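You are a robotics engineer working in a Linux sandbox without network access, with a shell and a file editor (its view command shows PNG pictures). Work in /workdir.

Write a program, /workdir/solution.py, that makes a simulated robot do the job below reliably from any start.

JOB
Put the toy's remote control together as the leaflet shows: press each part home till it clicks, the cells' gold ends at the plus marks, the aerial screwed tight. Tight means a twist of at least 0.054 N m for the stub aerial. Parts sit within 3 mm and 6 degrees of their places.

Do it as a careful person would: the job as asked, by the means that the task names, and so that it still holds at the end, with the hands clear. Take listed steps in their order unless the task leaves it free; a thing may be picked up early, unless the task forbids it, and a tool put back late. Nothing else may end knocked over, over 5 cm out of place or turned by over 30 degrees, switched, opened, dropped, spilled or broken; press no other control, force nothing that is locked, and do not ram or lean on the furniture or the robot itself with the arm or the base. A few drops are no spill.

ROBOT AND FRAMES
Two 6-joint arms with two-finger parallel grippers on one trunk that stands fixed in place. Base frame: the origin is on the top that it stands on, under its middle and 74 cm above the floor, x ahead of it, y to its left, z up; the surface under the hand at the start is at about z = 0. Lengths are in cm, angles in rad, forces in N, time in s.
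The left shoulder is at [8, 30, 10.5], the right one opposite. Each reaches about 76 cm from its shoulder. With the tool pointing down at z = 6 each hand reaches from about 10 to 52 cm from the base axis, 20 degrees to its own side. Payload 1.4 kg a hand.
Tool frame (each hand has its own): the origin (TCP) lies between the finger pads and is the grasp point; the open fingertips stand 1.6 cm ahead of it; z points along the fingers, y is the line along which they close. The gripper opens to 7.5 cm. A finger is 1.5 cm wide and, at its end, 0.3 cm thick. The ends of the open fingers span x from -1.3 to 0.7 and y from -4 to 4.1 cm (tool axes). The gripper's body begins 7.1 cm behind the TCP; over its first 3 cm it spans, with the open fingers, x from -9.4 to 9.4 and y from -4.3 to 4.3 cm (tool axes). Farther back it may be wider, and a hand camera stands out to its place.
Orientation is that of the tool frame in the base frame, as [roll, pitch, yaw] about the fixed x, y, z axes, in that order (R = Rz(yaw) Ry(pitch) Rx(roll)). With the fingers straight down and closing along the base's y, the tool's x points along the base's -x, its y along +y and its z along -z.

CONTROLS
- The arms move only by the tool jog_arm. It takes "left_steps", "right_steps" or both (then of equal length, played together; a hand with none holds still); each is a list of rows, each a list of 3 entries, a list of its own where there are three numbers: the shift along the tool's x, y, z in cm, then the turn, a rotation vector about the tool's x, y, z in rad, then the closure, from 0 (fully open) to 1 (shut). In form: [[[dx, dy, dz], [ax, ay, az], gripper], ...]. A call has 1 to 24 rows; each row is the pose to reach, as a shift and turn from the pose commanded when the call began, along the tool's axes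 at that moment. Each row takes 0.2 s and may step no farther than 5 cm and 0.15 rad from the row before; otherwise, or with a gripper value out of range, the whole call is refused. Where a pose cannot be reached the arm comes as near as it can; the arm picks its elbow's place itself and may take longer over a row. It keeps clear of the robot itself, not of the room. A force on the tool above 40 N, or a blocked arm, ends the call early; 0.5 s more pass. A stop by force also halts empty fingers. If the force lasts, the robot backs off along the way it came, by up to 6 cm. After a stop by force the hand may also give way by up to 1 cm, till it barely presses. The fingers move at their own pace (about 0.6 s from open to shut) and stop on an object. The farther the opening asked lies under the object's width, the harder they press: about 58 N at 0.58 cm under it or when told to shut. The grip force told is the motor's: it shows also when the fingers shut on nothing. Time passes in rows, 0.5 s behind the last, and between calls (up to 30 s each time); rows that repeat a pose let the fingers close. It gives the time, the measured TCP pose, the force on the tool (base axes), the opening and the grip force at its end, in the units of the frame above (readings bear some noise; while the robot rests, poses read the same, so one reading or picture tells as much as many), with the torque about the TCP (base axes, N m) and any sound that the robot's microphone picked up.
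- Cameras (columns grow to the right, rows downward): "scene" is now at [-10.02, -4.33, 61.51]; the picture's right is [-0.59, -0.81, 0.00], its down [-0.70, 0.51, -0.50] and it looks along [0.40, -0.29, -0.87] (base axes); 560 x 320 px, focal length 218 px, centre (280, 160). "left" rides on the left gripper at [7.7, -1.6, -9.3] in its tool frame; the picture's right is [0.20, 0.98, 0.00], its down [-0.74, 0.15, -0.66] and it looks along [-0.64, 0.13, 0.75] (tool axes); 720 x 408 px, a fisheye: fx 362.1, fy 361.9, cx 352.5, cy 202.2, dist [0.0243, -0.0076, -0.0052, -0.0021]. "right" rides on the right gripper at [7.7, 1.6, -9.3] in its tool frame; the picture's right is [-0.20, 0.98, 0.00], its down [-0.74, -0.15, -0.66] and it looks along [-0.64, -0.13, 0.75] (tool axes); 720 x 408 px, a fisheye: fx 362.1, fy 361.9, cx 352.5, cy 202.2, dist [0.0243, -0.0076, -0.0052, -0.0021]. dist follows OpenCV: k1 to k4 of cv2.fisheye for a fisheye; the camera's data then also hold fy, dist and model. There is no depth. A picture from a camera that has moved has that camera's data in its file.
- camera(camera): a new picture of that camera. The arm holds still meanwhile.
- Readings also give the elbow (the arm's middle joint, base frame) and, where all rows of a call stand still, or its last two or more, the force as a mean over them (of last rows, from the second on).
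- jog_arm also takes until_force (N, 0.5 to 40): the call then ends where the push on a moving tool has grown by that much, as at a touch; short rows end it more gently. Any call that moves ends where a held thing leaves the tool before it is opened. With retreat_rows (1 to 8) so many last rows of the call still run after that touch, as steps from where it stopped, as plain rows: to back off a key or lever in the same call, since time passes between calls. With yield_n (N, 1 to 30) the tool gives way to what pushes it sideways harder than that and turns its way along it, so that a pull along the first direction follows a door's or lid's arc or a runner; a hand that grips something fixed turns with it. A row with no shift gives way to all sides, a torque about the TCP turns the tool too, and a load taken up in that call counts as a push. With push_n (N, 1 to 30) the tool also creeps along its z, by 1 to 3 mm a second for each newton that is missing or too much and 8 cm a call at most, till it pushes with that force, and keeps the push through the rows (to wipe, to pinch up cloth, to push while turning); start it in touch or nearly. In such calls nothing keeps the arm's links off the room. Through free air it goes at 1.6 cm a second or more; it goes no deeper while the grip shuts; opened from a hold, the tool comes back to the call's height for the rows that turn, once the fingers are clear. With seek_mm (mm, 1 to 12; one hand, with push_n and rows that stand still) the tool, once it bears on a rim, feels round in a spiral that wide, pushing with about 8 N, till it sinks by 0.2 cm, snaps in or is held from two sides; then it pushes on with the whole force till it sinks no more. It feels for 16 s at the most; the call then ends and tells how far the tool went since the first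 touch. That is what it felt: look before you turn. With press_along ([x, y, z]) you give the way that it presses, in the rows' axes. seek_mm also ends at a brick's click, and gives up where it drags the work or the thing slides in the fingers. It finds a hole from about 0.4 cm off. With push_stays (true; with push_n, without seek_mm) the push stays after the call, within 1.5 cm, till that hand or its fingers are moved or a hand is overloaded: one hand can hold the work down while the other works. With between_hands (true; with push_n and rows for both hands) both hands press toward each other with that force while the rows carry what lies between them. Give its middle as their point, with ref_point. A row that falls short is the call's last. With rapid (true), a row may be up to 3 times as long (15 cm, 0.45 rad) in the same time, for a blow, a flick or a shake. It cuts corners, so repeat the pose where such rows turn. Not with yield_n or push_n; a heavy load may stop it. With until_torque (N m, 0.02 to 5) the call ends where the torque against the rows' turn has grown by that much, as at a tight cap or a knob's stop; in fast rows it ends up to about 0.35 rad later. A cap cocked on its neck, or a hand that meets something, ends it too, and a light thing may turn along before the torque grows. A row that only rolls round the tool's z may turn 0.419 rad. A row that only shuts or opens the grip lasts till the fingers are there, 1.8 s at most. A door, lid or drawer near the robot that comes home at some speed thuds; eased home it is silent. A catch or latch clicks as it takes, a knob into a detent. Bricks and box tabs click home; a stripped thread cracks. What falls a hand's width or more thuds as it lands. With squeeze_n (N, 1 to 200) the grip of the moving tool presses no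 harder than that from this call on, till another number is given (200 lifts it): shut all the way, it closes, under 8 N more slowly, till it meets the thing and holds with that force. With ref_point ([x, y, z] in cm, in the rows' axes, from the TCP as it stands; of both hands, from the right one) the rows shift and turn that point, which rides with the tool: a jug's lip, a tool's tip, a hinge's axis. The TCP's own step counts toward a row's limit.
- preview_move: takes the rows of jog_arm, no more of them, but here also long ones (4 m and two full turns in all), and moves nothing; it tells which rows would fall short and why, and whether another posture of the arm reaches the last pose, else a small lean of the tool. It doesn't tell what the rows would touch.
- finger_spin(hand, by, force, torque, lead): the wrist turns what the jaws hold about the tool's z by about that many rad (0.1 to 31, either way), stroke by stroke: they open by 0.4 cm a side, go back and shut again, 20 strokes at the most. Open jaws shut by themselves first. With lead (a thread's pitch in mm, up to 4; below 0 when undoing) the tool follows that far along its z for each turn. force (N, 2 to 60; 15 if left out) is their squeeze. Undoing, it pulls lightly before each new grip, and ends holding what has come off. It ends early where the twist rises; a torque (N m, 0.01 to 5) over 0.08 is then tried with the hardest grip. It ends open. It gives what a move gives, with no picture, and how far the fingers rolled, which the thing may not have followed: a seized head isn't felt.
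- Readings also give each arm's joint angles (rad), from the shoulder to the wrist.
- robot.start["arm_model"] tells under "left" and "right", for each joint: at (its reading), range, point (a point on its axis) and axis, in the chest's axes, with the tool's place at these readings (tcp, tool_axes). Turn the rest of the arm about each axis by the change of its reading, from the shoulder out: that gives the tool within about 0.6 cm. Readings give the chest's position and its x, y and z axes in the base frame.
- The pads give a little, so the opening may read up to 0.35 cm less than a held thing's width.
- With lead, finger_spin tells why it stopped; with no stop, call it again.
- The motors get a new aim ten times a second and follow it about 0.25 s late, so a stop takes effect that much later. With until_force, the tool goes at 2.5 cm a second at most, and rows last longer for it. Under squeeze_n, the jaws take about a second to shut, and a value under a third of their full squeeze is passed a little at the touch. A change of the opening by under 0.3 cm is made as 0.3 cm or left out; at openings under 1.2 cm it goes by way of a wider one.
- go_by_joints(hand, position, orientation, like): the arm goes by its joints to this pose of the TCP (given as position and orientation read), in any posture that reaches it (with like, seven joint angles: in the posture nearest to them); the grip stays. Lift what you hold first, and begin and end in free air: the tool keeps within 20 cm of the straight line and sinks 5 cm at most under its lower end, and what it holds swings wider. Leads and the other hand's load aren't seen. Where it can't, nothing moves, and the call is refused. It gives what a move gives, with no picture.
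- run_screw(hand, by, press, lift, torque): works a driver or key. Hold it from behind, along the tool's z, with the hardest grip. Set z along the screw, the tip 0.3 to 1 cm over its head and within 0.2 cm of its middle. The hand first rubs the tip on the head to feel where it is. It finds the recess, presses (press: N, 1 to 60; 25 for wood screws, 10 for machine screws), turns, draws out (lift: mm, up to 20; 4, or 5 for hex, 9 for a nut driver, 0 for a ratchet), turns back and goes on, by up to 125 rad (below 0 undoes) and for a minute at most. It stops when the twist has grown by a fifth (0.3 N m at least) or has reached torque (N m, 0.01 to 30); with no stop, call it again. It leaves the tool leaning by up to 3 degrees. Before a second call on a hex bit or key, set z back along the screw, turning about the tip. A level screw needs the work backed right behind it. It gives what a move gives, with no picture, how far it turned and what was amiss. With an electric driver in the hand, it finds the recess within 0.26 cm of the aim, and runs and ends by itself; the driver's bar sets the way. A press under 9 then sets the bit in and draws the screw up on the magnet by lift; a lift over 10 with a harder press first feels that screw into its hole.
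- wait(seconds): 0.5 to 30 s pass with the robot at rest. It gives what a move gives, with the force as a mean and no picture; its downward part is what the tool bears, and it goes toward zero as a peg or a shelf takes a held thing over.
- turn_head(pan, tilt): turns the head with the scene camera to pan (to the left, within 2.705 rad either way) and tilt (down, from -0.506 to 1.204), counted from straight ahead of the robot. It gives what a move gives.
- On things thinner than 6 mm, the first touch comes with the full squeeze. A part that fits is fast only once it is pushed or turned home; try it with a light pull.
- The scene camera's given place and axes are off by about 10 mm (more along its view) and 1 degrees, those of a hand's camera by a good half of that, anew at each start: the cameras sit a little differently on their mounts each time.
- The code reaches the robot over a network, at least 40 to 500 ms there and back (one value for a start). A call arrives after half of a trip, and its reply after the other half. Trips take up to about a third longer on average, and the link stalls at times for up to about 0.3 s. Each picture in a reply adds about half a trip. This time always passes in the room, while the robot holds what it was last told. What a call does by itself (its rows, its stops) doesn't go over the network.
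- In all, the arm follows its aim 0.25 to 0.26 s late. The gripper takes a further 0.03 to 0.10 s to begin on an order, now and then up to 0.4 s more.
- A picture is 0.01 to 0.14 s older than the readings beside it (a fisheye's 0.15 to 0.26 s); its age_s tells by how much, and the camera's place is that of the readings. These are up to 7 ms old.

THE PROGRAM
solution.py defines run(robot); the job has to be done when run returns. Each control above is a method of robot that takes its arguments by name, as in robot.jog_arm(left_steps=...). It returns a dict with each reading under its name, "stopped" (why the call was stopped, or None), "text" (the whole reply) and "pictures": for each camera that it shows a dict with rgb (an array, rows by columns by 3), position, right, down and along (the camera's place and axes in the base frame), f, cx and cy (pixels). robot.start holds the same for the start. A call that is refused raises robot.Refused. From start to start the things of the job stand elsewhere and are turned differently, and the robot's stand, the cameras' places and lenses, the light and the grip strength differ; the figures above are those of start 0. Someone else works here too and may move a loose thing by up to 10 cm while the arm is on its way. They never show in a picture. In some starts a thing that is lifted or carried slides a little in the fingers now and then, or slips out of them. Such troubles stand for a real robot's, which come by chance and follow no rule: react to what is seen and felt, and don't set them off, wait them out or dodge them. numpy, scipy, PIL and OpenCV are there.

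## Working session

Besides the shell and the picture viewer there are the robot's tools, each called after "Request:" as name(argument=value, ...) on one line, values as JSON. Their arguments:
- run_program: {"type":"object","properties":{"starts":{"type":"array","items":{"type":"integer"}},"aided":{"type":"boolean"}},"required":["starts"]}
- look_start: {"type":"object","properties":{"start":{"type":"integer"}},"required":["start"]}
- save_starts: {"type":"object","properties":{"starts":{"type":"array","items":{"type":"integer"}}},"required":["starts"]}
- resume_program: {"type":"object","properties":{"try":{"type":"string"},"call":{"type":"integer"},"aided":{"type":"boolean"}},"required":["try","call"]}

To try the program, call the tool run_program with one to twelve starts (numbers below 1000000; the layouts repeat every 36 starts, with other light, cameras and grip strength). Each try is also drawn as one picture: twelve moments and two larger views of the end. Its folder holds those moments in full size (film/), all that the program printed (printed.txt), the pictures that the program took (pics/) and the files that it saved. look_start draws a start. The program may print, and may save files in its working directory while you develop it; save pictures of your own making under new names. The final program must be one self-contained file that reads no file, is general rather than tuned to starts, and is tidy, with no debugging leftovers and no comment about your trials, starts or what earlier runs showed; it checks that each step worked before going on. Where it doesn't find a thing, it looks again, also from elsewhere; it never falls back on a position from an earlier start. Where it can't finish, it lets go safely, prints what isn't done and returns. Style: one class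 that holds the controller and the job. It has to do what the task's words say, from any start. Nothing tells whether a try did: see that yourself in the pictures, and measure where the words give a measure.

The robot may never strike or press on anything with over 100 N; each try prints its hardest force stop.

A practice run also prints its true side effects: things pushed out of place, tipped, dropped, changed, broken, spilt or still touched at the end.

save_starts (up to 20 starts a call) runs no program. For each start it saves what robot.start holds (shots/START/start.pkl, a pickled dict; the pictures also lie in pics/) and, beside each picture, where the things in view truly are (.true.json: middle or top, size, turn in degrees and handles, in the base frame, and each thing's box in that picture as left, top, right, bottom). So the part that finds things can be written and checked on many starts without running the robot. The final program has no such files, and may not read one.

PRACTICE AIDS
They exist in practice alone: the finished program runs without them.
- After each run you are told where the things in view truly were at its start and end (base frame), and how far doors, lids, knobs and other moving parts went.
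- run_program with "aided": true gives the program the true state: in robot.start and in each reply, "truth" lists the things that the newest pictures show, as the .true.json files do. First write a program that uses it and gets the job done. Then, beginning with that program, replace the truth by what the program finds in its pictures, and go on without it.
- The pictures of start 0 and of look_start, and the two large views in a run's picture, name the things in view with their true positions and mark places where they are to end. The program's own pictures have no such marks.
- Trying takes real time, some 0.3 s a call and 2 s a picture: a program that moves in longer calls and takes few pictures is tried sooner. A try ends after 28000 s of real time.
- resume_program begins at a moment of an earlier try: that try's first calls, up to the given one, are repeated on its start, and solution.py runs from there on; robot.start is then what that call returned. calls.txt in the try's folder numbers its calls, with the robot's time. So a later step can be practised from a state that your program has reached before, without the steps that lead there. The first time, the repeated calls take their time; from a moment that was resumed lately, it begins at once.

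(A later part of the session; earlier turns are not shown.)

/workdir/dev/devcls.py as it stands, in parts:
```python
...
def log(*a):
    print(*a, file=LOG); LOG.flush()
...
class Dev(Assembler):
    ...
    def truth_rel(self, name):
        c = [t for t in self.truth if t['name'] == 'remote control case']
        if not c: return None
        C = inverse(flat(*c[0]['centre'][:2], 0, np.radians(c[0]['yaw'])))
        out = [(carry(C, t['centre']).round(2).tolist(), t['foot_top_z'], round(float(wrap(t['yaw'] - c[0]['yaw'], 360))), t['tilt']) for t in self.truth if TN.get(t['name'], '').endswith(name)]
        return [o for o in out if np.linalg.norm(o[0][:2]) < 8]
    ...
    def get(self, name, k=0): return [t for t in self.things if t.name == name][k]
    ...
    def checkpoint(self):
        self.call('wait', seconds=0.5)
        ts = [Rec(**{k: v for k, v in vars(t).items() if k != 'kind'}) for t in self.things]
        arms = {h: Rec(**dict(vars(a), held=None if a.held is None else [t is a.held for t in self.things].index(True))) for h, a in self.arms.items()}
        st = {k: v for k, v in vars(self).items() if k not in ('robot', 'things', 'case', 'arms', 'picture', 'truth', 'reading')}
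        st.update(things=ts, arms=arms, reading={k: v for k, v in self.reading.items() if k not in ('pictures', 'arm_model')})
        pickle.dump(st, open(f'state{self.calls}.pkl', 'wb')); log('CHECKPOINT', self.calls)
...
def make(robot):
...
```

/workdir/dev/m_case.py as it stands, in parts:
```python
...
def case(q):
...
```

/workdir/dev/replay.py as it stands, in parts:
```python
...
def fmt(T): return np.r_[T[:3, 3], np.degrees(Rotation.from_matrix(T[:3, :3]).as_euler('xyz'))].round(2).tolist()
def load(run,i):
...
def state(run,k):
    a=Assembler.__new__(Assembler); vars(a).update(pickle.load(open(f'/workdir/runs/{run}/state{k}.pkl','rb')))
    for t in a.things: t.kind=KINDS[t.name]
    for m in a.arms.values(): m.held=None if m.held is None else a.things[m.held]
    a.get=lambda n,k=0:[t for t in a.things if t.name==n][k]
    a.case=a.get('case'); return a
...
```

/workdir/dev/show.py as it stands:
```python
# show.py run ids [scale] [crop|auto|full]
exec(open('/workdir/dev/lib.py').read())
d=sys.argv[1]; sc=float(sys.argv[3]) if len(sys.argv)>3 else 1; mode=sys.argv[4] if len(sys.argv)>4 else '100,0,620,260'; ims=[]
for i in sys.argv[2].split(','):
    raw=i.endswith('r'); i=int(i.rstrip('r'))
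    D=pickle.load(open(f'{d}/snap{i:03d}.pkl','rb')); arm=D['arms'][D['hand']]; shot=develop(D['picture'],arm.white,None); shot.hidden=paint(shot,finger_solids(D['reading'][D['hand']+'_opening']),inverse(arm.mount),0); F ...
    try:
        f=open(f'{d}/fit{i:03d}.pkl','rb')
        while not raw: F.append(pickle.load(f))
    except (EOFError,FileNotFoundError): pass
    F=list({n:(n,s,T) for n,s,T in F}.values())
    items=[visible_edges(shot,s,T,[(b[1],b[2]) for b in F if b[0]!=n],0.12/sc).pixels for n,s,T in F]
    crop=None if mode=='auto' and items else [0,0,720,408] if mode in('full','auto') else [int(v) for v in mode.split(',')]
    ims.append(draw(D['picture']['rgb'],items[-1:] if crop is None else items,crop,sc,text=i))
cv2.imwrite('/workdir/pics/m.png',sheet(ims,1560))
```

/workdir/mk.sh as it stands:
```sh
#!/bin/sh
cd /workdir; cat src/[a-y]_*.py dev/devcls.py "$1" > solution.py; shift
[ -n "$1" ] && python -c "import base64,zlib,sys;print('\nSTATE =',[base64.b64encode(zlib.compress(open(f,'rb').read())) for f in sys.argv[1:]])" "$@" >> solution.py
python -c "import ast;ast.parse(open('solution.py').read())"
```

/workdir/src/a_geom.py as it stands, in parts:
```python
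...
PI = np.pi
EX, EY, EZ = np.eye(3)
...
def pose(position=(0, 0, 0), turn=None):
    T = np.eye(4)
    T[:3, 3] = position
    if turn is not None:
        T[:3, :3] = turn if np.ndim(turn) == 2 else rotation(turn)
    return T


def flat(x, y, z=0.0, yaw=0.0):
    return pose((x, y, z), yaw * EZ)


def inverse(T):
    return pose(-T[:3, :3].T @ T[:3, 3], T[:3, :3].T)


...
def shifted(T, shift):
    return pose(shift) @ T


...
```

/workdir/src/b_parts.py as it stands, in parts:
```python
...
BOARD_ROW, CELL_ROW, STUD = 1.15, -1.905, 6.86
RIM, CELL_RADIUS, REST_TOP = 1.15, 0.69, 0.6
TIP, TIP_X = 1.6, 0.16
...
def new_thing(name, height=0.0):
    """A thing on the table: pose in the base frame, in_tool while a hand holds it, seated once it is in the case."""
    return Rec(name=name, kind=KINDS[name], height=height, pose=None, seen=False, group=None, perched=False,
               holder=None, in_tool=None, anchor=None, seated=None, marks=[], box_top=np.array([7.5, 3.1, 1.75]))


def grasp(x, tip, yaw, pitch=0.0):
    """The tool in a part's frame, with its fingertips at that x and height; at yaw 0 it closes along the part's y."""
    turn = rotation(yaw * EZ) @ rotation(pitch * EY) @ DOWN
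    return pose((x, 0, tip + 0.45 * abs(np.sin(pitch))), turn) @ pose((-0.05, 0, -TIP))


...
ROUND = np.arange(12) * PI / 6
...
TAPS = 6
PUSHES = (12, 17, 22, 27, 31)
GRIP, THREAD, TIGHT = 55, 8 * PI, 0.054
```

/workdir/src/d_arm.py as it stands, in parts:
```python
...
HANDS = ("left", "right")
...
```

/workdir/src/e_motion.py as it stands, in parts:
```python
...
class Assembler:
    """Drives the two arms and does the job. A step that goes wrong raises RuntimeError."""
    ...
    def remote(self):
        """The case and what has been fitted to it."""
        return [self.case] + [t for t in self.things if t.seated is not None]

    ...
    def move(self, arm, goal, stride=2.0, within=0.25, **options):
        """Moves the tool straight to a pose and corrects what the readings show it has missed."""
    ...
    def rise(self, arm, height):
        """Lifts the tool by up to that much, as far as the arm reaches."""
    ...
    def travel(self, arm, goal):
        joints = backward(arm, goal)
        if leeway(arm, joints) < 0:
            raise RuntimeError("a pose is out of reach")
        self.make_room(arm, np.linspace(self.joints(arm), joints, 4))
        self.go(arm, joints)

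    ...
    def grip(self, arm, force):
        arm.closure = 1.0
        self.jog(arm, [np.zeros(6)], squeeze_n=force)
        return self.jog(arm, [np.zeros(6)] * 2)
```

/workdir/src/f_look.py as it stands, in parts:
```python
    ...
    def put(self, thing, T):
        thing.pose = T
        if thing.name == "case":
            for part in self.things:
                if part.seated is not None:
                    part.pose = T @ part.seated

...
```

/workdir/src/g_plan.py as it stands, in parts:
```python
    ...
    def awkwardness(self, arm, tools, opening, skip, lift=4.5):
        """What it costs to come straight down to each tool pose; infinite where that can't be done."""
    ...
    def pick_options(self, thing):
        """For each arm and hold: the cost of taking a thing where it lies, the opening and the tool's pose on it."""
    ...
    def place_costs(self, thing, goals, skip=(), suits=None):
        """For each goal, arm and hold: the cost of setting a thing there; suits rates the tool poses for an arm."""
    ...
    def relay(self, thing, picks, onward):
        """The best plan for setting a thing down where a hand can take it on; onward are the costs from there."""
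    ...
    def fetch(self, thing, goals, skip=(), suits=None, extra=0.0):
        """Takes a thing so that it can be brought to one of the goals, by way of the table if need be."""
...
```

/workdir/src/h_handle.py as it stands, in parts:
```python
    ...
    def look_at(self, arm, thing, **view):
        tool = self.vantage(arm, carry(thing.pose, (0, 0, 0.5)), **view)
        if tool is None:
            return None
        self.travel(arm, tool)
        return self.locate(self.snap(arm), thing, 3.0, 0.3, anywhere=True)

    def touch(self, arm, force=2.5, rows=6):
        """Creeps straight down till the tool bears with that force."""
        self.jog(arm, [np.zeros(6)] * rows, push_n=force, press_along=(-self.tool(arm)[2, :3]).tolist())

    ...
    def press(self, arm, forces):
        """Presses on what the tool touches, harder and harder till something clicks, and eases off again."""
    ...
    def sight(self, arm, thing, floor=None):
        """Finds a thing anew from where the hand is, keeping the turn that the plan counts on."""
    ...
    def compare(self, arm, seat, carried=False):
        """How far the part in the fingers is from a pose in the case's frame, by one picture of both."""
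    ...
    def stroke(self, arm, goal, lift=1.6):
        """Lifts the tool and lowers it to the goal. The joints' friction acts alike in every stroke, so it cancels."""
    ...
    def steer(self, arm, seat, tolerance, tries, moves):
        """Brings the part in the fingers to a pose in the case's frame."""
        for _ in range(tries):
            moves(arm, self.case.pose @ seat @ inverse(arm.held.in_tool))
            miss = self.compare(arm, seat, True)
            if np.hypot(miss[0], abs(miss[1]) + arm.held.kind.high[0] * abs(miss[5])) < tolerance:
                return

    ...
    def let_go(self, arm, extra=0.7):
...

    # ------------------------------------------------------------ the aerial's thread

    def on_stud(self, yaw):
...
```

View /workdir/start0/pics/000_scene.png

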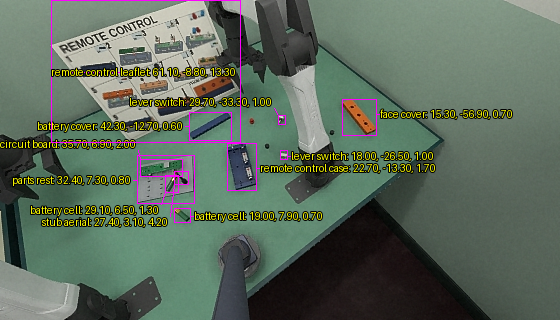

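View /workdir/pics/leaf0.png

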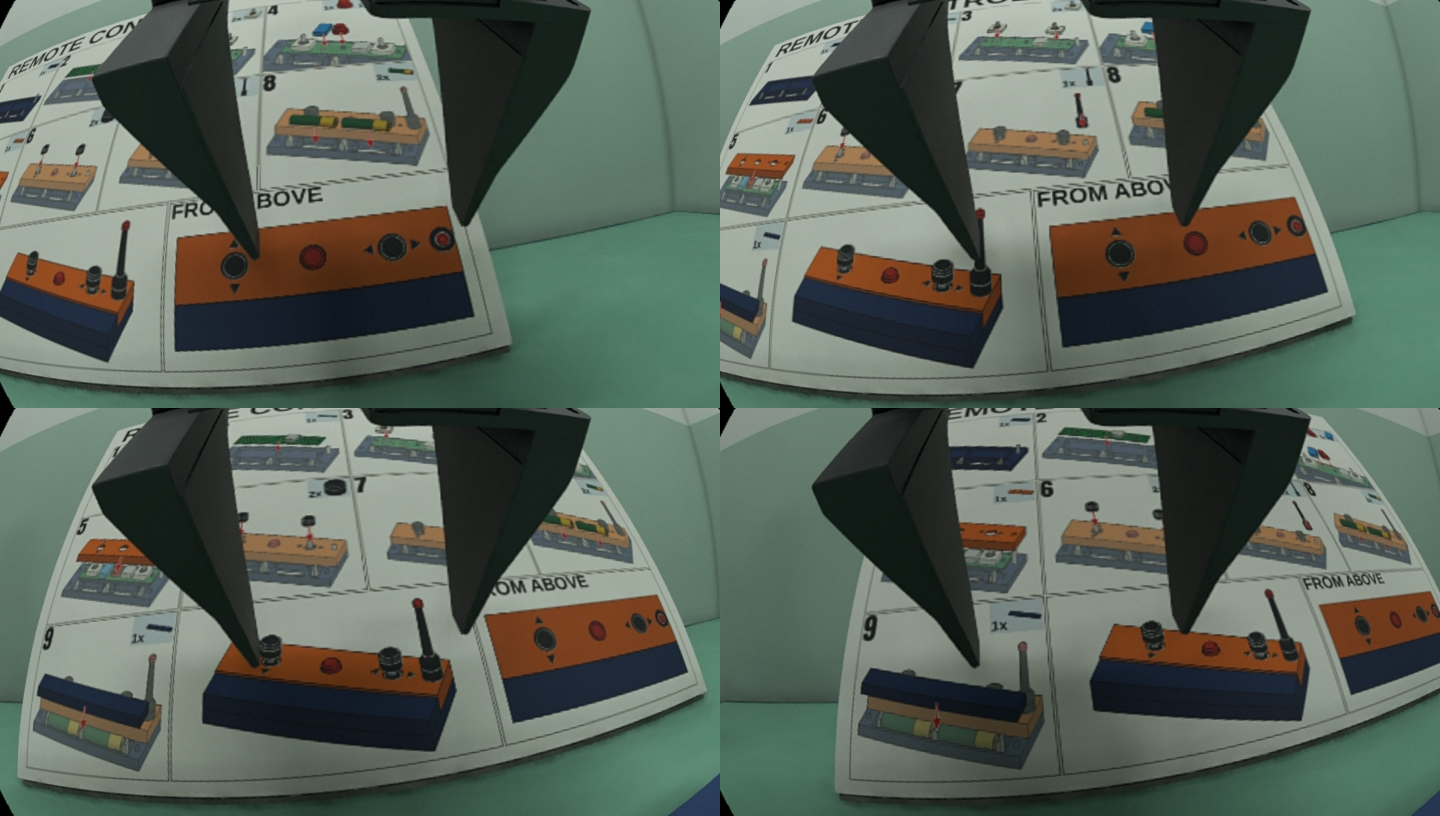

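```bash
cd /workdir && cat runs/032_start61/printed.txt | head -60; tail -20 runs/032_start61/log.txt | cut -c1-200; cat dev/lib.py; python -c "
import json;print(json.load(open('shots/0/pics/000_scene.true.json')))"
```

```text
   twist (64, np.float64(0.059), np.float64(0.02))
   twist (65, np.float64(0.039), np.float64(0.02))
   twist (66, np.float64(0.014), np.float64(0.02))
 loc 125 c685 l case q0.73 s0.57 n1846 [33.05, 10.5, 0.01, 0.13, -0.31, -38.15]
   grip c690 1.29 54.7 [0.8, -0.3, -0.6]
regrip [([6.82, 1.27, 6.3], [2.7, 9.9], -17, 0)] [33.05, 10.5, 0.01, 0.13, -0.31, -38.15]
   twist (67, np.float64(0.105), np.float64(0.02))
twist 0.105
 loc 126 c704 l case q0.74 s0.61 n776 [33.24, 11.21, -0.0, -0.17, -0.22, -44.85]
truth [([6.79, 1.27, 6.3], [2.7, 9.9], -18, 0)]
CHECKPOINT 705
 loc 127 c707 l cell q0.82 s0.67 n142 [15.33, 32.18, -0.17, 0.12, -1.29, -96.38]
 loc 128 c709 l cell q0.84 s0.66 n161 [15.16, 32.19, 0.17, -0.03, -1.08, -96.09]
 loc 129 c711 l cell q0.87 s0.67 n160 [15.7, 32.15, 0.06, -0.01, -0.91, -97.06]
 loc 130 c713 l cell q0.75 s0.60 n123 [23.77, 28.78, 0.1, -0.12, -0.73, -129.1]
 loc 131 c715 l cell q0.72 s0.67 n140 [23.4, 29.18, 0.25, -0.07, -0.65, -128.72]
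 loc 132 c717 l cell q0.83 s0.55 n146 [23.77, 27.82, 0.56, -0.1, -0.47, -129.7]
 loc 133 c719 l battery cover q0.97 s0.92 n390 [39.78, -9.41, -0.06, -0.06, 0.65, -173.96]
 loc 134 c721 l battery cover q0.97 s0.91 n331 [39.85, -9.34, 0.06, -0.3, -0.83, -174.16]
CHECKPOINT 722
import sys,pickle,glob,time,json
np_=__import__('numpy'); np_.set_printoptions(suppress=True,linewidth=200,precision=3)
for _f in sorted(glob.glob('/workdir/src/[a-d]_*.py')): exec(compile(open(_f).read(),_f,'exec'))
def tool_of(r,h): return pose(r[h+'_position'],Rotation.from_euler('xyz',r[h+'_orientation']).as_matrix())
def draw(rgb,items,crop=None,sc=3,gam=0.65,text=''):
    im=(255*(rgb[:,:,::-1]/255.)**gam).astype(np.uint8)
    if crop is None:
        pts=np.vstack(items); crop=[max(0,int(pts[:,0].min())-12),max(0,int(pts[:,1].min())-12),int(pts[:,0].max())+12,int(pts[:,1].max())+12]
    im=cv2.resize(im[crop[1]:crop[3],crop[0]:crop[2]],None,fx=sc,fy=sc,interpolation=cv2.INTER_CUBIC)
    for uv,c in zip(items,[(0,255,255),(255,0,255),(255,255,0),(0,0,255)]*25):
        for u,v in ((uv-crop[:2]+.5)*sc-.5).round().astype(int):
            if 0<=v<im.shape[0] and 0<=u<im.shape[1]: im[v,u]=c
    cv2.putText(im,str(text),(2,12),0,0.42,(255,255,255))
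    return im
def sheet(ims,W=1500):
    rows=[];cur=[];w=0
    for im in ims:
        im=im[:,:W]
        if w+im.shape[1]>W: rows.append(cur);cur=[];w=0
        cur.append(im);w+=im.shape[1]
    rows.append(cur); out=[]
    for r in rows:
        h=max(i.shape[0] for i in r); o=np.zeros((h,W,3),np.uint8); x=0
        for i in r: o[:i.shape[0],x:x+i.shape[1]]=i; x+=i.shape[1]
        out.append(o)
    return np.vstack(out)
PAL=np.array([(90,140,90),(160,40,20),(255,255,255),(0,0,0),(0,0,255),(0,130,255),(255,200,0),(0,255,0),(0,230,230)],np.uint8)
def classes(shot): 
    im=PAL[shot.odds.argmax(0)]; im[shot.odds.max(0)<0.4]=(200,0,200); return im
{'time_s': 0.0, 'things': [{'name': 'remote control case', 'centre': [22.7, -13.3, 1.7], 'size': [15.0, 6.2, 3.4], 'yaw': -19.0, 'tilt': 0, 'foot_top_z': [0.0, 3.4], 'box': [227, 143, 256, 190]}, {'name': 'horn button', 'centre': [35.5, -25.3, 0.9], 'size': [1.7, 1.6, 1.8], 'yaw': -48.0, 'tilt': 0, 'foot_top_z': [0.0, 1.8]}, {'name': 'battery cell', 'centre': [19.0, 7.9, 0.7], 'size': [5.0, 1.4, 1.4], 'yaw': 19.0, 'tilt': 0, 'foot_top_z': [0.0, 1.4], 'box': [174, 208, 190, 222]}, {'name': 'battery cell', 'centre': [29.1, 6.5, 1.3], 'size': [5.0, 1.4, 1.4], 'yaw': -52.0, 'tilt': 0, 'foot_top_z': [0.6, 2.0], 'box': [165, 175, 178, 192]}, {'name': 'circuit board', 'centre': [35.7, 6.9, 2.0], 'size': [12.2, 2.9, 1.1], 'yaw': -113.0, 'tilt': 0, 'foot_top_z': [1.5, 2.6], 'box': [140, 159, 182, 176]}, {'name': 'lever switch', 'centre': [18.0, -26.5, 1.0], 'size': [2.0, 2.0, 2.7], 'yaw': 47.0, 'tilt': 90, 'foot_top_z': [0.0, 2.0], 'box': [280, 150, 287, 159]}, {'name': 'lever switch', 'centre': [29.7, -33.3, 1.0], 'size': [2.0, 2.0, 2.7], 'yaw': -152.0, 'tilt': 90, 'foot_top_z': [0.0, 2.0], 'box': [278, 115, 285, 124]}, {'name': 'radio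 module', 'centre': [27.1, -43.7, 0.5], 'size': [1.3, 2.6, 0.9], 'yaw': -19.0, 'tilt': 0, 'foot_top_z': [0.0, 0.9]}, {'name': 'face cover', 'centre': [15.3, -56.9, 0.7], 'size': [15.0, 3.8, 1.4], 'yaw': 169.0, 'tilt': 0, 'foot_top_z': [0.0, 1.4], 'box': [342, 99, 376, 135]}, {'name': 'lever knob', 'centre': [23.8, -23.9, 0.6], 'size': [1.5, 1.5, 1.2], 'yaw': 22.0, 'tilt': 0, 'foot_top_z': [0.0, 1.2]}, {'name': 'stub aerial', 'centre': [27.4, 3.1, 4.2], 'size': [1.4, 1.4, 7.2], 'yaw': -113.0, 'tilt': 0, 'foot_top_z': [0.6, 7.8], 'box': [174, 171, 188, 184]}, {'name': 'battery cover', 'centre': [42.3, -12.7, 0.6], 'size': [15.0, 2.4, 1.2], 'yaw': 93.0, 'tilt': 0, 'foot_top_z': [0.0, 1.2], 'box': [189, 112, 231, 140]}, {'name': 'parts rest', 'centre': [32.4, 7.3, 0.8], 'size': [16.0, 12.4, 1.5], 'yaw': -113.0, 'tilt': 0, 'foot_top_z': [0.0, 1.5], 'box': [137, 155, 194, 203]}, {'name': 'remote control leaflet', 'centre': [61.1, -8.8, 13.3], 'size': [42.0, 19.3, 26.5], 'yaw': -91.0, 'tilt': 0, 'foot_top_z': [0.0, 26.5], 'box': [51, 0, 240, 142]}, {'name': 'core pin holder', 'centre': [31.0, 61.5, 1.0], 'size': [7.2, 7.2, 2.0], 'yaw': -90.0, 'tilt': 0, 'foot_top_z': [0.0, 2.0]}]}
```

```bash
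cd /workdir && cat > src/i_job.py <<'E'

    # ------------------------------------------------------------ finding things

    def find(self, thing):
        for arm in sorted(self.arms.values(), key=lambda a: np.linalg.norm(a.points[0, :2] - thing.pose[:2, 3])):
            if self.look_at(arm, thing):
                return
        raise RuntimeError(f"the {thing.name} is lost")
E
cat > dev/x10.py <<'E'

def run(robot):
    d, fresh = make(robot)
    try:
        d.room = d.room[:0] + Assembler(Rec(start=START)).room + [b for b in d.room if b[2][0] > 20] if 0 else d.room
        for x in (2.81, -2.81):
            if any(t.name == 'cell' and t.seated is not None and abs(t.seated[0, 3] - x) < 1 for t in d.things): continue
            th = [t for t in d.things if t.name == 'cell' and t.seated is None][0]
            seat = flat(x, CELL_ROW, 1.36); tilted = seat @ pose(turn=0.15 * EX)
            if th.holder is None:
                th.height = CELL_RADIUS; d.find(th)
                p = d.fetch(th, [d.case.pose @ tilted], [t for t in d.remote() if t.name != 'aerial'])
                log('plan', p.arm.hand, fmt(p.hold.tool), p.cost, p.opening)
                th.in_tool = th.anchor = th.in_tool @ inverse(tilted) @ seat; d.checkpoint()
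            arm = d.arms[th.holder]
            d.travel(arm, shifted(d.case.pose @ seat @ inverse(th.in_tool), 4.5 * EZ)); d.compare(arm, seat, True)
            d.steer(arm, shifted(seat, 2.6 * EZ), 0.3, 3, d.move)
            d.steer(arm, shifted(seat, 1.6 * EZ), 0.12, 3, d.stroke)
            d.stroke(arm, d.case.pose @ seat @ pose(0.7 * EZ) @ inverse(th.in_tool)); d.touch(arm, 3.5); d.compare(arm, seat); d.checkpoint()
            log('press', d.press(arm, (6, 10, 14, 18, 22))); d.compare(arm, seat)
            d.let_go(arm, 0.4); d.rise(arm, 4.5); th.seated = seat; d.put(d.case, d.case.pose); d.sight(arm, d.case); log('truth', d.truth_rel('cell')); d.checkpoint()
    except Exception: log(traceback.format_exc())
E
sed -i '/d.room = d.room\[:0\]/d' dev/x10.py
cat > /tmp/t.py <<'E'
exec(open('/workdir/dev/replay.py').read())
Assembler.trace=lambda s,*a:print(*a)
d=state('032_start61',722)
for t in d.things: print(t.name,fmt(t.pose),t.height,t.seated is not None, sorted(set(vars(new_thing('cell')))-set(vars(t))))
print([(fmt(b[0]),b[1],b[2]) for b in d.room])
for th in [t for t in d.things if t.name=='cell']:
  th.height=CELL_RADIUS; th.pose[2,3]=CELL_RADIUS
  for x in (2.81,-2.81):
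    seat = flat(x, CELL_ROW, 1.36); tilted = seat @ pose(turn=0.15 * EX)
    pl=d.place_costs(th,[d.case.pose@tilted],[t for t in d.remote() if t.name!='aerial']); pk=d.pick_options(th)
    print(pl.round(1),pk.costs.round(1)); t0=time.time()
    p=d.relay(th,pk,pl.min(0)); print(p.arm.hand,p.cost,fmt(p.spot),time.time()-t0)
E
export OMP_NUM_THREADS=1; python /tmp/t.py
```

```text
case [33.24, 11.21, -0.0, -0.17, -0.22, -44.85] 0.0 False []
button [34.05, 12.04, 1.35, -0.28, 0.04, 15.15] 0.0 True []
cell [15.7, 32.15, 0.06, -0.01, -0.91, -97.06] 0.7 False []
cell [23.77, 27.82, 0.56, -0.1, -0.47, -129.7] 0.7 False []
board [34.05, 12.03, 1.19, -0.17, -0.22, -44.85] 1.5 True []
switch [36.96, 9.14, 1.37, 0.22, -0.17, -134.85] 0.0 True []
switch [31.14, 14.93, 1.34, 0.22, -0.17, -134.85] 0.0 True []
module [32.7, 13.38, 1.35, 0.17, 0.22, 135.15] 0.0 True []
face cover [34.07, 12.06, 1.19, -0.17, -0.22, -44.85] 0.0 True []
knob [36.95, 9.15, 3.27, -0.17, -0.22, -44.85] 0.0 True []
knob [31.14, 14.94, 3.24, 0.04, 0.28, 105.15] 0.0 True []
aerial [38.91, 7.2, 2.65, -0.17, -0.22, -44.85] 0.6 True []
battery cover [39.85, -9.34, 0.06, -0.3, -0.83, -174.16] 0.0 False []
rest [36.8, 26.9, 0.0, 0.0, 0.0, -86.0] 0.0 False []
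[([-2.0, 0.0, 0.0, 0.0, 0.0, 0.0], (-5, -5, 0), (5, 5, 2.5)), ([-2.0, 0.0, 0.0, 0.0, 0.0, 0.0], (-5, -2.5, 0), (2.5, 2.5, 70)), ([6.03, 29.99, 0.0, 0.0, 0.0, 0.0], (-4, -10.5, 0), (4, 10.5, 2)), ([6.03, -30.01, 0.0, 0.0, 0.0, 0.0], (-4, -10.5, 0), (4, 10.5, 2)), ([60.9, -6.9, 0.0, 0.0, 0.0, -89.0], (-21, -9.6, 0), (21, 9.6, 6)), ([60.9, -6.9, 0.0, 0.0, 0.0, -89.0], (-21, -6, 0), (21, 6, 27))]
[[[inf inf inf inf inf 0.5 inf inf inf inf inf inf]
  [inf inf inf inf inf 1.1 0.2 0.7 0.  inf 0.4 inf]]] [[inf inf inf 4.6 inf inf 2.9 inf 3.4 inf 4.  inf]
 [inf inf inf inf inf inf inf inf inf inf inf inf]]
left 3.0090101552277613 [24.0, 0.0, 0.69, 0.0, 0.0, 150.0] 0.581212043762207
[[[0.9 0.  inf 0.  inf 0.  inf inf inf inf inf inf]
  [0.9 0.2 inf 0.6 inf inf 0.  0.  0.5 0.  inf 0.4]]] [[inf inf inf 4.6 inf inf 2.9 inf 3.4 inf 4.  inf]
 [inf inf inf inf inf inf inf inf inf inf inf inf]]
left 2.8515020905892285 [24.0, 0.0, 0.69, 0.0, 0.0, 150.0] 0.7144670486450195
[[[inf inf inf inf inf 0.5 inf inf inf inf inf inf]
  [inf inf inf inf inf 1.1 0.2 0.7 0.  inf 0.4 inf]]] [[0.3 3.1 0.8 inf 1.5 inf 0.  0.6 0.6 1.2 1.2 1.8]
 [inf inf inf inf inf inf inf inf inf inf inf 3.8]]
left 0.15750806463853292 [24.0, 0.0, 0.69, 0.0, 0.0, 150.0] 0.5581099987030029
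[[[0.9 0.  inf 0.  inf 0.  inf inf inf inf inf inf]
  [0.9 0.2 inf 0.6 inf inf 0.  0.  0.5 0.  inf 0.4]]] [[0.3 3.1 0.8 inf 1.5 inf 0.  0.6 0.6 1.2 1.2 1.8]
 [inf inf inf inf inf inf inf inf inf inf inf 3.8]]
left 0.0 [24.0, 0.0, 0.69, 0.0, 0.0, 150.0] 0.5734567642211914
```

```bash
cd /workdir && ./mk.sh dev/x10.py runs/032_start61/state722.pkl
```

```text
(no output)
```

Request:
resume_program(try="032_start61", call=722, aided=true)

```text
start 61: the program ran to its end; ended at 1106 s after 2 calls; force stops 0; side effects: none; picture: runs/035_start61/film.png
truly, at the start (base frame, cm): remote control case middle [32.3, 6.2, 1.7], turned -4.0 degrees; horn button middle [37.1, -27.5, 0.9], turned -15.0 degrees; battery cell middle [16.2, 31.4, 0.7], turned -97.0 degrees; battery cell middle [23.2, 28.0, 0.7], turned -129.0 degrees; circuit board middle [39.9, 28.1, 2.0], turned -86.0 degrees; lever switch middle [26.0, -36.6, 1.0], turned 26.0 degrees; lever switch middle [45.4, -3.3, 1.0], turned -114.0 degrees; radio module middle [16.6, -20.1, 0.5], turned 58.0 degrees; face cover middle [17.8, -0.4, 0.7], turned -85.0 degrees; lever knob middle [28.5, -1.9, 0.6], turned -68.0 degrees; lever knob middle [37.9, -17.6, 0.6], turned 11.0 degrees; stub aerial middle [34.2, 21.0, 4.2], turned -86.0 degrees; battery cover middle [39.4, -9.2, 0.6], turned -175.0 degrees; parts rest middle [36.8, 26.9, 0.8], turned -86.0 degrees; remote control leaflet middle [60.9, -6.9, 13.3], turned -89.0 degrees
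truly, at the end (base frame, cm): remote control case middle [33.7, 10.8, 1.7], turned -44.0 degrees; battery cell middle [16.2, 31.4, 0.7], turned -97.0 degrees; battery cell middle [23.2, 28.0, 0.7], turned -129.0 degrees; lever switch middle [37.5, 8.8, 2.7], turned -133.0 degrees; face cover middle [34.5, 11.7, 1.9], turned -44.0 degrees; lever knob middle [37.5, 8.8, 3.9], turned -22.0 degrees; lever knob middle [31.5, 14.5, 3.9], turned 112.0 degrees; stub aerial middle [39.5, 7.0, 6.3], turned -61.0 degrees; battery cover middle [39.4, -9.2, 0.6], turned -175.0 degrees; parts rest middle [36.8, 26.9, 0.8], turned -86.0 degrees; remote control leaflet middle [60.9, -6.9, 13.3], turned -89.0 degrees
```

```bash
cd /workdir && cat runs/035_start61/log.txt | cut -c1-200
```

```text
 loc 135 c724 l cell q0.90 s0.57 n134 [15.83, 32.19, 0.59, 0.0, 0.39, -97.07]
   plan ('cell', 'left', np.float64(inf), np.float64(0.0))
Traceback (most recent call last):
AttributeError: 'tuple' object has no attribute 'shape'

During handling of the above exception, another exception occurred:

Traceback (most recent call last):
  File "solution.py", line 1597, in run
    p = d.fetch(th, [d.case.pose @ tilted], [t for t in d.remote() if t.name != 'aerial'])
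  File "solution.py", line 1247, in fetch
    self.trace("relay", (plan.arm.hand, plan.cost, plan.spot[:2, 3]))
    ~~~~~~~~~~^^^^^^^^^^^^^^^^^^^^^^^^^^^^^^^^^^^^^^^^^^^^^^^^^^^^^^^
  File "solution.py", line 1544, in trace
    def trace(self, what, value): log('  ', what, tw(value) if np.shape(value) == (6,) else value)
                                                               ~~~~~~~~^^^^^^^
ValueError: setting an array element with a sequence. The requested array has an inhomogeneous shape after 1 dimensions. The detected shape was (3,) + inhomogeneous part.
```

```bash
cd /workdir && sed -i "s/tw(value) if np.shape(value) == (6,) else value/tw(value) if isinstance(value, np.ndarray) and value.shape == (6,) else str(value).replace('np.float64', '')/" dev/devcls.py && ./mk.sh dev/x10.py runs/032_start61/state722.pkl
```

```text
(no output)
```

Request:
resume_program(try="032_start61", call=722, aided=true)

```text
start 61: the program ran to its end; ended at 1192 s after 60 calls; force stops 0; side effects: rc cell0 is still touched; rc face is still touched; rc shell is still touched; picture: runs/036_start61/film.png
truly, at the start (base frame, cm): remote control case middle [32.3, 6.2, 1.7], turned -4.0 degrees; horn button middle [37.1, -27.5, 0.9], turned -15.0 degrees; battery cell middle [16.2, 31.4, 0.7], turned -97.0 degrees; battery cell middle [23.2, 28.0, 0.7], turned -129.0 degrees; circuit board middle [39.9, 28.1, 2.0], turned -86.0 degrees; lever switch middle [26.0, -36.6, 1.0], turned 26.0 degrees; lever switch middle [45.4, -3.3, 1.0], turned -114.0 degrees; radio module middle [16.6, -20.1, 0.5], turned 58.0 degrees; face cover middle [17.8, -0.4, 0.7], turned -85.0 degrees; lever knob middle [28.5, -1.9, 0.6], turned -68.0 degrees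; lever knob middle [37.9, -17.6, 0.6], turned 11.0 degrees; stub aerial middle [34.2, 21.0, 4.2], turned -86.0 degrees; battery cover middle [39.4, -9.2, 0.6], turned -175.0 degrees; parts rest middle [36.8, 26.9, 0.8], turned -86.0 degrees; remote control leaflet middle [60.9, -6.9, 13.3], turned -89.0 degrees
truly, at the end (base frame, cm): remote control case middle [33.8, 10.7, 5.6], turned -45.0 degrees; horn button middle [34.7, 11.6, 6.1], turned 28.0 degrees; battery cell middle [34.5, 7.4, 5.4], turned -46.0 degrees; battery cell middle [23.2, 28.0, 0.7], turned -129.0 degrees; lever switch middle [37.6, 8.7, 6.6], turned -134.0 degrees; face cover middle [34.7, 11.6, 5.8], turned -45.0 degrees; lever knob middle [37.6, 8.7, 7.7], turned -23.0 degrees; stub aerial middle [39.7, 7.0, 10.1], turned -63.0 degrees; battery cover middle [39.4, -9.2, 0.6], turned -175.0 degrees; parts rest middle [36.8, 26.9, 0.8], turned -86.0 degrees; remote control leaflet middle [60.9, -6.9, 13.3], turned -89.0 degrees
```

```bash
cd /workdir && cat runs/036_start61/log.txt | cut -c1-200
```

```text
 loc 135 c724 l cell q0.88 s0.58 n129 [15.83, 32.16, 0.67, 0.0, -0.11, -96.53]
   plan ('cell', 'left', (inf), (0.0))
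   relay ('left', (2.977141388530782), array([24.,  0.]))
 loc 136 c727 l cell q0.89 s0.64 n156 [15.79, 32.27, 0.8, -0.02, -0.01, -96.61]
 loc 137 c729 l cell q0.67 s0.49 n130 [15.8, 32.19, 0.93, -0.05, -0.56, -96.62]
   touch c731 -27.12 2.66 1.08 161.11 0.13 -51.87 F -0.2 0.1 4.7 o 1.96
 loc 138 c732 l cell q0.71 s0.61 n140 [16.22, 31.84, 1.2, 0.05, -1.65, -95.77]
   floor 1.28 size-based z -0.27 dist 11.4
   grip c738 1.26 54.8 [-0.9, -0.4, 0.9]
   hold [-0.22, -0.19, -0.02] [18.5, 0.5, -0.3]
   touch c742 1.46 -14.51 0.75 -0.14 -0.03 -165.31 F 0.4 0.2 3.5 o 1.26
 loc 139 c748 r cell q0.91 s0.68 n115 [24.16, 0.81, 0.14, 0.02, -0.14, 149.5]
   plan ('cell', 'right', (0.15750806463853292), (0.0))
 loc 140 c751 r cell q0.92 s0.80 n155 [24.21, 0.34, 0.13, -0.05, -0.04, 149.06]
 loc 141 c753 r cell q0.93 s0.77 n179 [24.28, 0.36, 0.25, 0.02, -0.32, 148.94]
   touch c755 1.32 -13.99 -0.09 179.6 -0.42 -166.42 F -0.4 0.4 3.9 o 3.0
 loc 142 c756 r cell q0.63 s0.65 n158 [24.08, 0.51, 0.6, -0.02, -0.24, 149.39]
   floor 0.64 size-based z -0.24 dist 11.7
   grip c761 1.26 55.0 [-0.3, 1.0, -0.4]
   hold [0.06, -0.0, 0.09] [-0.1, 0.2, -0.2]
plan right [-0.05, 0.0, 1.4, 180.0, 0.0, -0.0] 0.15750806463853292 2.98
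CHECKPOINT 763
 loc 143 c765 r case q0.69 s0.54 n1015 [34.04, 10.88, -0.0, -0.21, 0.14, -43.98]
 held 143 cell () q0.66 s0.46 n103 d [0.08, -0.02, 0.04] [-0.0, 2.3, 0.2] open 1.26
 held 143 cell (True,) q0.61 s0.49 n104 d [-0.02, 0.06, 0.21] [0.2, 0.5, -3.3] open 1.26
   miss [-0.75, -0.3, 5.1] [0.5, -2.2, -2.0]
 loc 144 c768 r case q0.65 s0.50 n1050 [34.13, 10.78, 0.01, -0.11, 0.12, -44.22]
 held 144 cell () q0.68 s0.39 n105 d [0.03, 0.02, -0.03] [0.0, -1.4, -0.3] open 1.26
 held 144 cell (True,) q0.54 s0.43 n97 d [-0.07, 0.08, 0.12] [0.0, -1.7, -3.6] open 1.26
   miss [-0.09, -0.02, -0.1] [-0.2, 1.1, 1.0]
 loc 145 c770 r case q0.67 s0.51 n1068 [34.11, 10.77, 0.0, -0.3, 0.2, -44.16]
 held 145 cell () q0.60 s0.35 n98 d [0.01, 0.01, -0.01] [0.0, -0.1, -0.4] open 1.26
 held 145 cell (True,) q0.46 s0.35 n81 d [-0.05, 0.01, -0.0] [0.0, -2.3, -0.9] open 1.26
   miss [0.0, 0.08, 0.15] [0.5, 0.8, 0.6]
   touch c772 2.71 -1.82 1.75 0.35 0.26 0.26 F -0.1 0.7 1.2 o 1.26
 loc 146 c773 r case q0.67 s0.57 n1063 [34.12, 10.75, -0.01, -0.21, 0.19, -43.44]
 held 146 cell () q0.61 s0.31 n89 d [-0.01, 0.0, -0.01] [-0.0, 0.1, -0.2] open 1.26
 held 146 cell (True,) q0.46 s0.35 n75 d [-0.47, -0.02, 0.35] [0.0, -10.5, -0.5] open 1.26
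   miss [-0.16, 0.06, 0.41] [0.3, 0.1, -0.2]
   TAP c773 2.65 -1.85 1.77 0.25 0.14 -0.23 F -0.1 0.7 1.2 o 1.26
      truth [([2.84, -1.87, 1.9], [1.2, 2.7], -1, 5)] case [34.12, 10.75, -0.01, -0.21, 0.19, -43.44]
CHECKPOINT 774
   press c775 2.59 -1.97 1.45 -0.04 0.11 -0.57 F -0.9 0.1 7.1 o 1.26
   !! 776 None ['heard: snap']
   press c776 2.59 -1.98 1.0 -0.5 0.14 -0.56 F 0.0 0.3 9.1 o 1.26
   press c777 2.69 -1.86 1.2 -0.05 -0.06 -0.57 F -0.5 0.2 -0.5 o 1.26
press True
 loc 147 c778 r case q0.65 s0.56 n1019 [34.17, 10.74, -0.0, -0.2, 0.18, -43.51]
 held 147 cell () q0.62 s0.30 n85 d [-0.03, -0.04, 0.0] [-0.0, -0.9, -0.0] open 1.26
 held 147 cell (True,) q0.51 s0.35 n72 d [-0.8, -0.12, 0.88] [0.3, -10.3, 0.2] open 1.26
   miss [-0.19, 0.08, -0.17] [-0.1, 0.8, -0.3]
   TAP c778 2.62 -1.83 1.19 -0.06 0.84 -0.32 F -0.5 0.2 -0.5 o 1.26
      truth [([2.84, -1.87, 1.4], [0.6, 2.1], -1, 6)] case [34.17, 10.74, -0.0, -0.2, 0.18, -43.51]
 loc 148 c782 r case None
Traceback (most recent call last):
  File "solution.py", line 1606, in run
    d.let_go(arm, 0.4); d.rise(arm, 4.5); th.seated = seat; d.put(d.case, d.case.pose); d.sight(arm, d.case); log('truth', d.truth_rel('cell')); d.checkpoint()
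                                                                                        ~~~~~~~^^^^^^^^^^^^^
  File "solution.py", line 1298, in sight
    raise RuntimeError(f"the {thing.name} is not where it was")
RuntimeError: the case is not where it was
```

```bash
cd /workdir && python dev/show.py runs/036_start61 143,146,147,148r 2 180,20,560,300
```

```text
(no output)
```

View /workdir/pics/m.png

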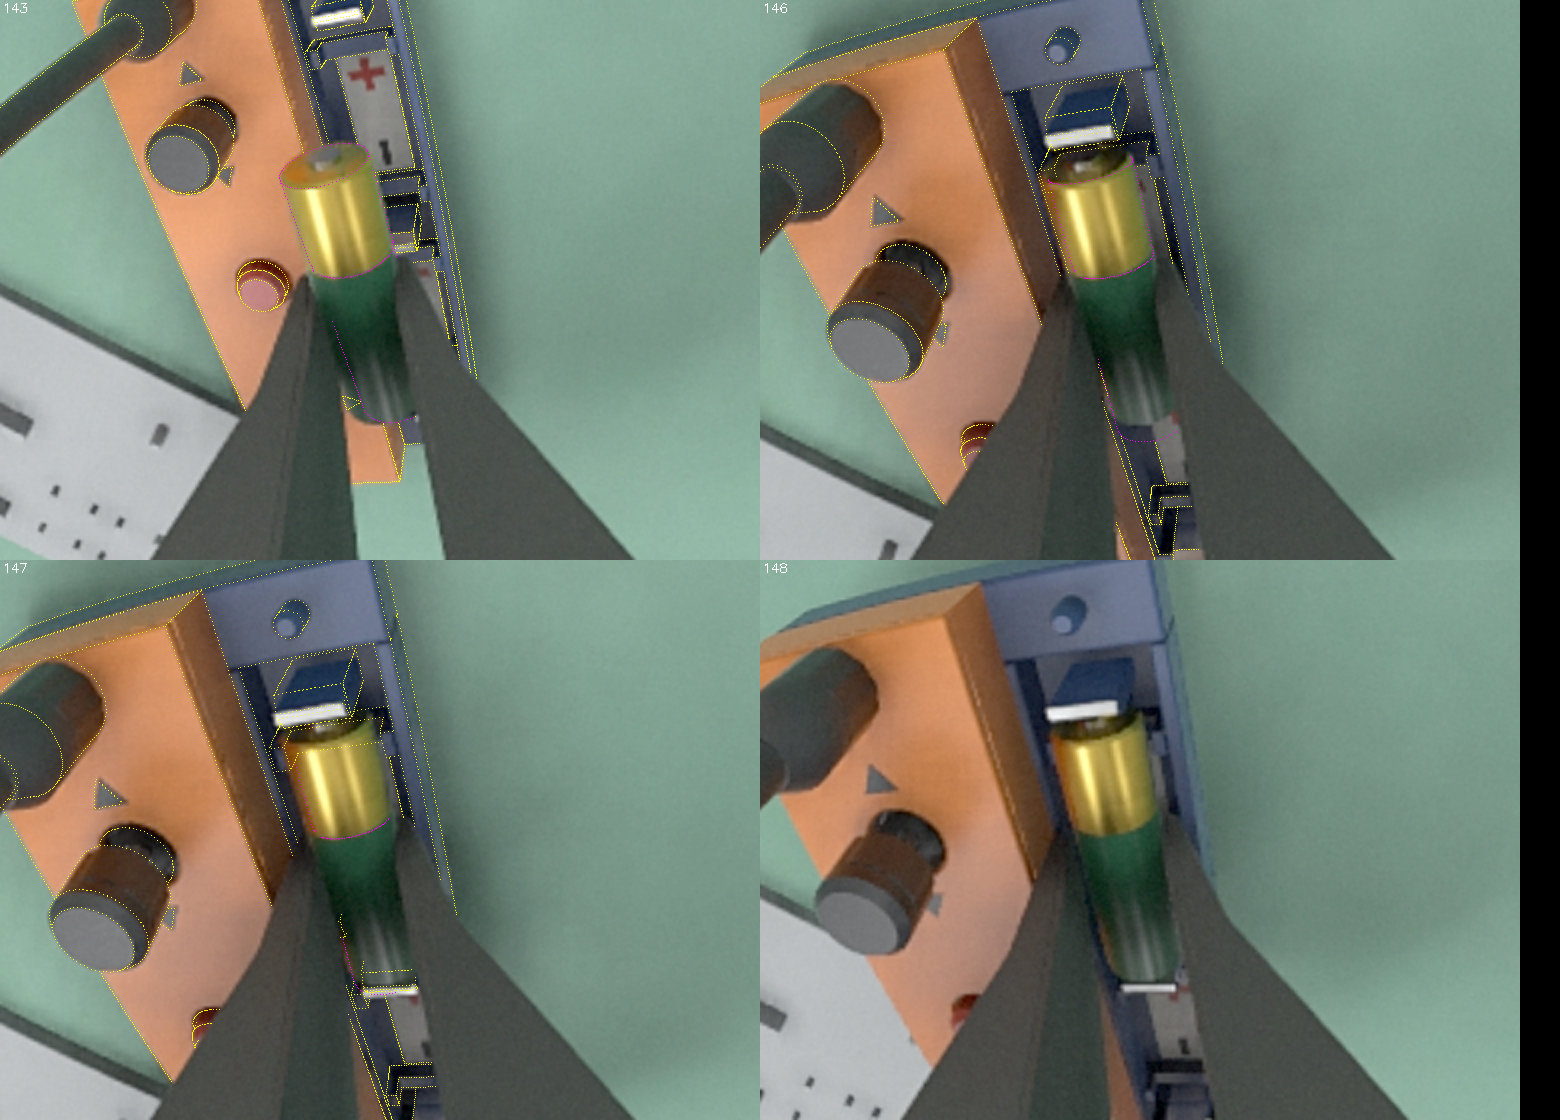

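```bash
cd /workdir && python - <<'E'
import re
p='src/h_handle.py'; s=open(p).read()
s=s.replace('''    # ------------------------------------------------------------ the aerial's thread
''','''    def push_home(self, spot, skip):
        """Presses with shut fingertips on a point given in the case's frame, till something clicks."""
        tips = np.array([flat(*spot) @ grasp(0, 0, yaw) @ pose((0.05 - TIP_X, 0, 0)) for yaw in ROUND])
        costs = [self.awkwardness(arm, self.case.pose @ tips, 0.0, skip) + abs(np.sin(ROUND)) for arm in self.arms.values()]
        if not np.isfinite(np.min(costs)):
            raise RuntimeError("no hand can press there")
        hand, way = np.unravel_index(np.argmin(costs), np.shape(costs))
        arm = self.arms[HANDS[hand]]
        self.grip(arm, GRIP)
        self.travel(arm, shifted(self.case.pose @ tips[way], 4.5 * EZ))
        self.sight(arm, self.case)
        self.move(arm, shifted(self.case.pose @ tips[way], 2.0 * EZ))
        self.sight(arm, self.case)
        self.stroke(arm, shifted(self.case.pose @ tips[way], 0.7 * EZ))
        self.touch(arm)
        clicked = self.press(arm, PUSHES)
        self.rise(arm, 4.5)
        return clicked

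    # ------------------------------------------------------------ the aerial's thread
''')
open(p,'w').write(s)
p='src/b_parts.py'; s=open(p).read()
s=s.replace("PUSHES = (12, 17, 22, 27, 31)","PUSHES = (8, 12, 17, 22, 27, 31)")
open(p,'w').write(s)
E
cat > dev/x10.py <<'E'

def run(robot):
    d, fresh = make(robot)
    try:
        for x in (2.81, -2.81):
            if any(t.name == 'cell' and t.seated is not None and abs(t.seated[0, 3] - x) < 1 for t in d.things): continue
            th = [t for t in d.things if t.name == 'cell' and t.seated is None][0]
            seat = flat(x, CELL_ROW, 1.36); tilted = seat @ pose(turn=0.15 * EX)
            if th.holder is None:
                th.height = CELL_RADIUS; d.find(th)
                p = d.fetch(th, [d.case.pose @ tilted], [t for t in d.remote() if t.name != 'aerial'])
                log('plan', p.arm.hand, fmt(p.hold.tool), p.cost, p.opening)
                th.in_tool = th.anchor = th.in_tool @ inverse(tilted) @ seat; d.checkpoint()
                arm = d.arms[th.holder]
                d.travel(arm, shifted(d.case.pose @ seat @ inverse(th.in_tool), 4.5 * EZ)); d.compare(arm, seat, True)
                d.steer(arm, shifted(seat, 2.6 * EZ), 0.3, 3, d.move)
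                d.steer(arm, shifted(seat, 1.6 * EZ), 0.12, 3, d.stroke)
                d.stroke(arm, d.case.pose @ seat @ pose(0.7 * EZ) @ inverse(th.in_tool)); d.touch(arm, 3.5); d.compare(arm, seat); d.checkpoint()
            arm = d.arms[th.holder]
            d.let_go(arm, 0.45); d.rise(arm, 4.5); th.seated = shifted(seat, 0.54 * EZ); d.put(d.case, d.case.pose); d.sight(arm, d.case); log('truth', d.truth_rel('cell'))
            log('push', d.push_home((x, CELL_ROW, 2.6), [d.case, th])); th.seated = seat; d.sight(arm, d.case); log('truth', d.truth_rel('cell')); d.checkpoint()
        th = d.get('battery cover'); d.find(th)
        seats = [flat(0, -1.92, 1.2, a) for a in (0, PI)]
        p = d.fetch(th, [d.case.pose @ shifted(s, 0.9 * EZ) for s in seats], [t for t in d.remote() if t.name != 'aerial'])
        log('plan', p.arm.hand, fmt(p.hold.tool), p.cost, p.opening); seat = seats[p.goal]; arm = p.arm; th.goal = seat; d.checkpoint()
        d.travel(arm, shifted(d.case.pose @ seat @ inverse(th.in_tool), 4.5 * EZ)); d.compare(arm, seat, True)
        d.steer(arm, shifted(seat, 3 * EZ), 0.3, 3, d.move)
        d.steer(arm, shifted(seat, 1.9 * EZ), 0.12, 3, d.stroke); d.checkpoint()
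        d.stroke(arm, d.case.pose @ seat @ pose(1.0 * EZ) @ inverse(th.in_tool)); d.touch(arm, 3.5); d.compare(arm, seat); d.checkpoint()
        d.let_go(arm, 0.45); d.rise(arm, 4.5); th.seated = shifted(seat, 0.4 * EZ); d.sight(arm, d.case); log('truth', d.truth_rel('battery cover')); d.checkpoint()
        log('push', d.push_home((0, -1.92, 2.8), [t for t in d.remote() if t.name not in ('aerial', 'knob')])); th.seated = seat; d.sight(arm, d.case); log('truth', d.truth_rel('battery cover')); d.checkpoint()
    except Exception: log(traceback.format_exc())
E
./mk.sh dev/x10.py runs/036_start61/state774.pkl
```

```text
(no output)
```

Request:
resume_program(try="036_start61", call=774, aided=true)

```text
start 61: the program ran to its end; ended at 1376 s after 125 calls; force stops 0; side effects: none; picture: runs/037_start61/film.png
truly, at the start (base frame, cm): remote control case middle [32.3, 6.2, 1.7], turned -4.0 degrees; horn button middle [37.1, -27.5, 0.9], turned -15.0 degrees; battery cell middle [16.2, 31.4, 0.7], turned -97.0 degrees; battery cell middle [23.2, 28.0, 0.7], turned -129.0 degrees; circuit board middle [39.9, 28.1, 2.0], turned -86.0 degrees; lever switch middle [26.0, -36.6, 1.0], turned 26.0 degrees; lever switch middle [45.4, -3.3, 1.0], turned -114.0 degrees; radio module middle [16.6, -20.1, 0.5], turned 58.0 degrees; face cover middle [17.8, -0.4, 0.7], turned -85.0 degrees; lever knob middle [28.5, -1.9, 0.6], turned -68.0 degrees; lever knob middle [37.9, -17.6, 0.6], turned 11.0 degrees; stub aerial middle [34.2, 21.0, 4.2], turned -86.0 degrees; battery cover middle [39.4, -9.2, 0.6], turned -175.0 degrees; parts rest middle [36.8, 26.9, 0.8], turned -86.0 degrees; remote control leaflet middle [60.9, -6.9, 13.3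], turned -89.0 degrees
truly, at the end (base frame, cm): remote control case middle [34.0, 10.9, 1.7], turned -43.0 degrees; horn button middle [34.9, 11.8, 2.2], turned 30.0 degrees; lever switch middle [37.8, 9.0, 2.7], turned -133.0 degrees; lever switch middle [31.8, 14.6, 2.7], turned -132.0 degrees; face cover middle [34.9, 11.8, 1.9], turned -43.0 degrees; lever knob middle [37.8, 9.0, 3.9], turned -21.0 degrees; lever knob middle [31.9, 14.6, 3.9], turned 112.0 degrees; stub aerial middle [39.8, 7.1, 6.3], turned -61.0 degrees; battery cover middle [32.9, 9.3, 2.4], turned 137.0 degrees; parts rest middle [36.8, 26.9, 0.8], turned -86.0 degrees; remote control leaflet middle [60.9, -6.9, 13.3], turned -89.0 degrees
```

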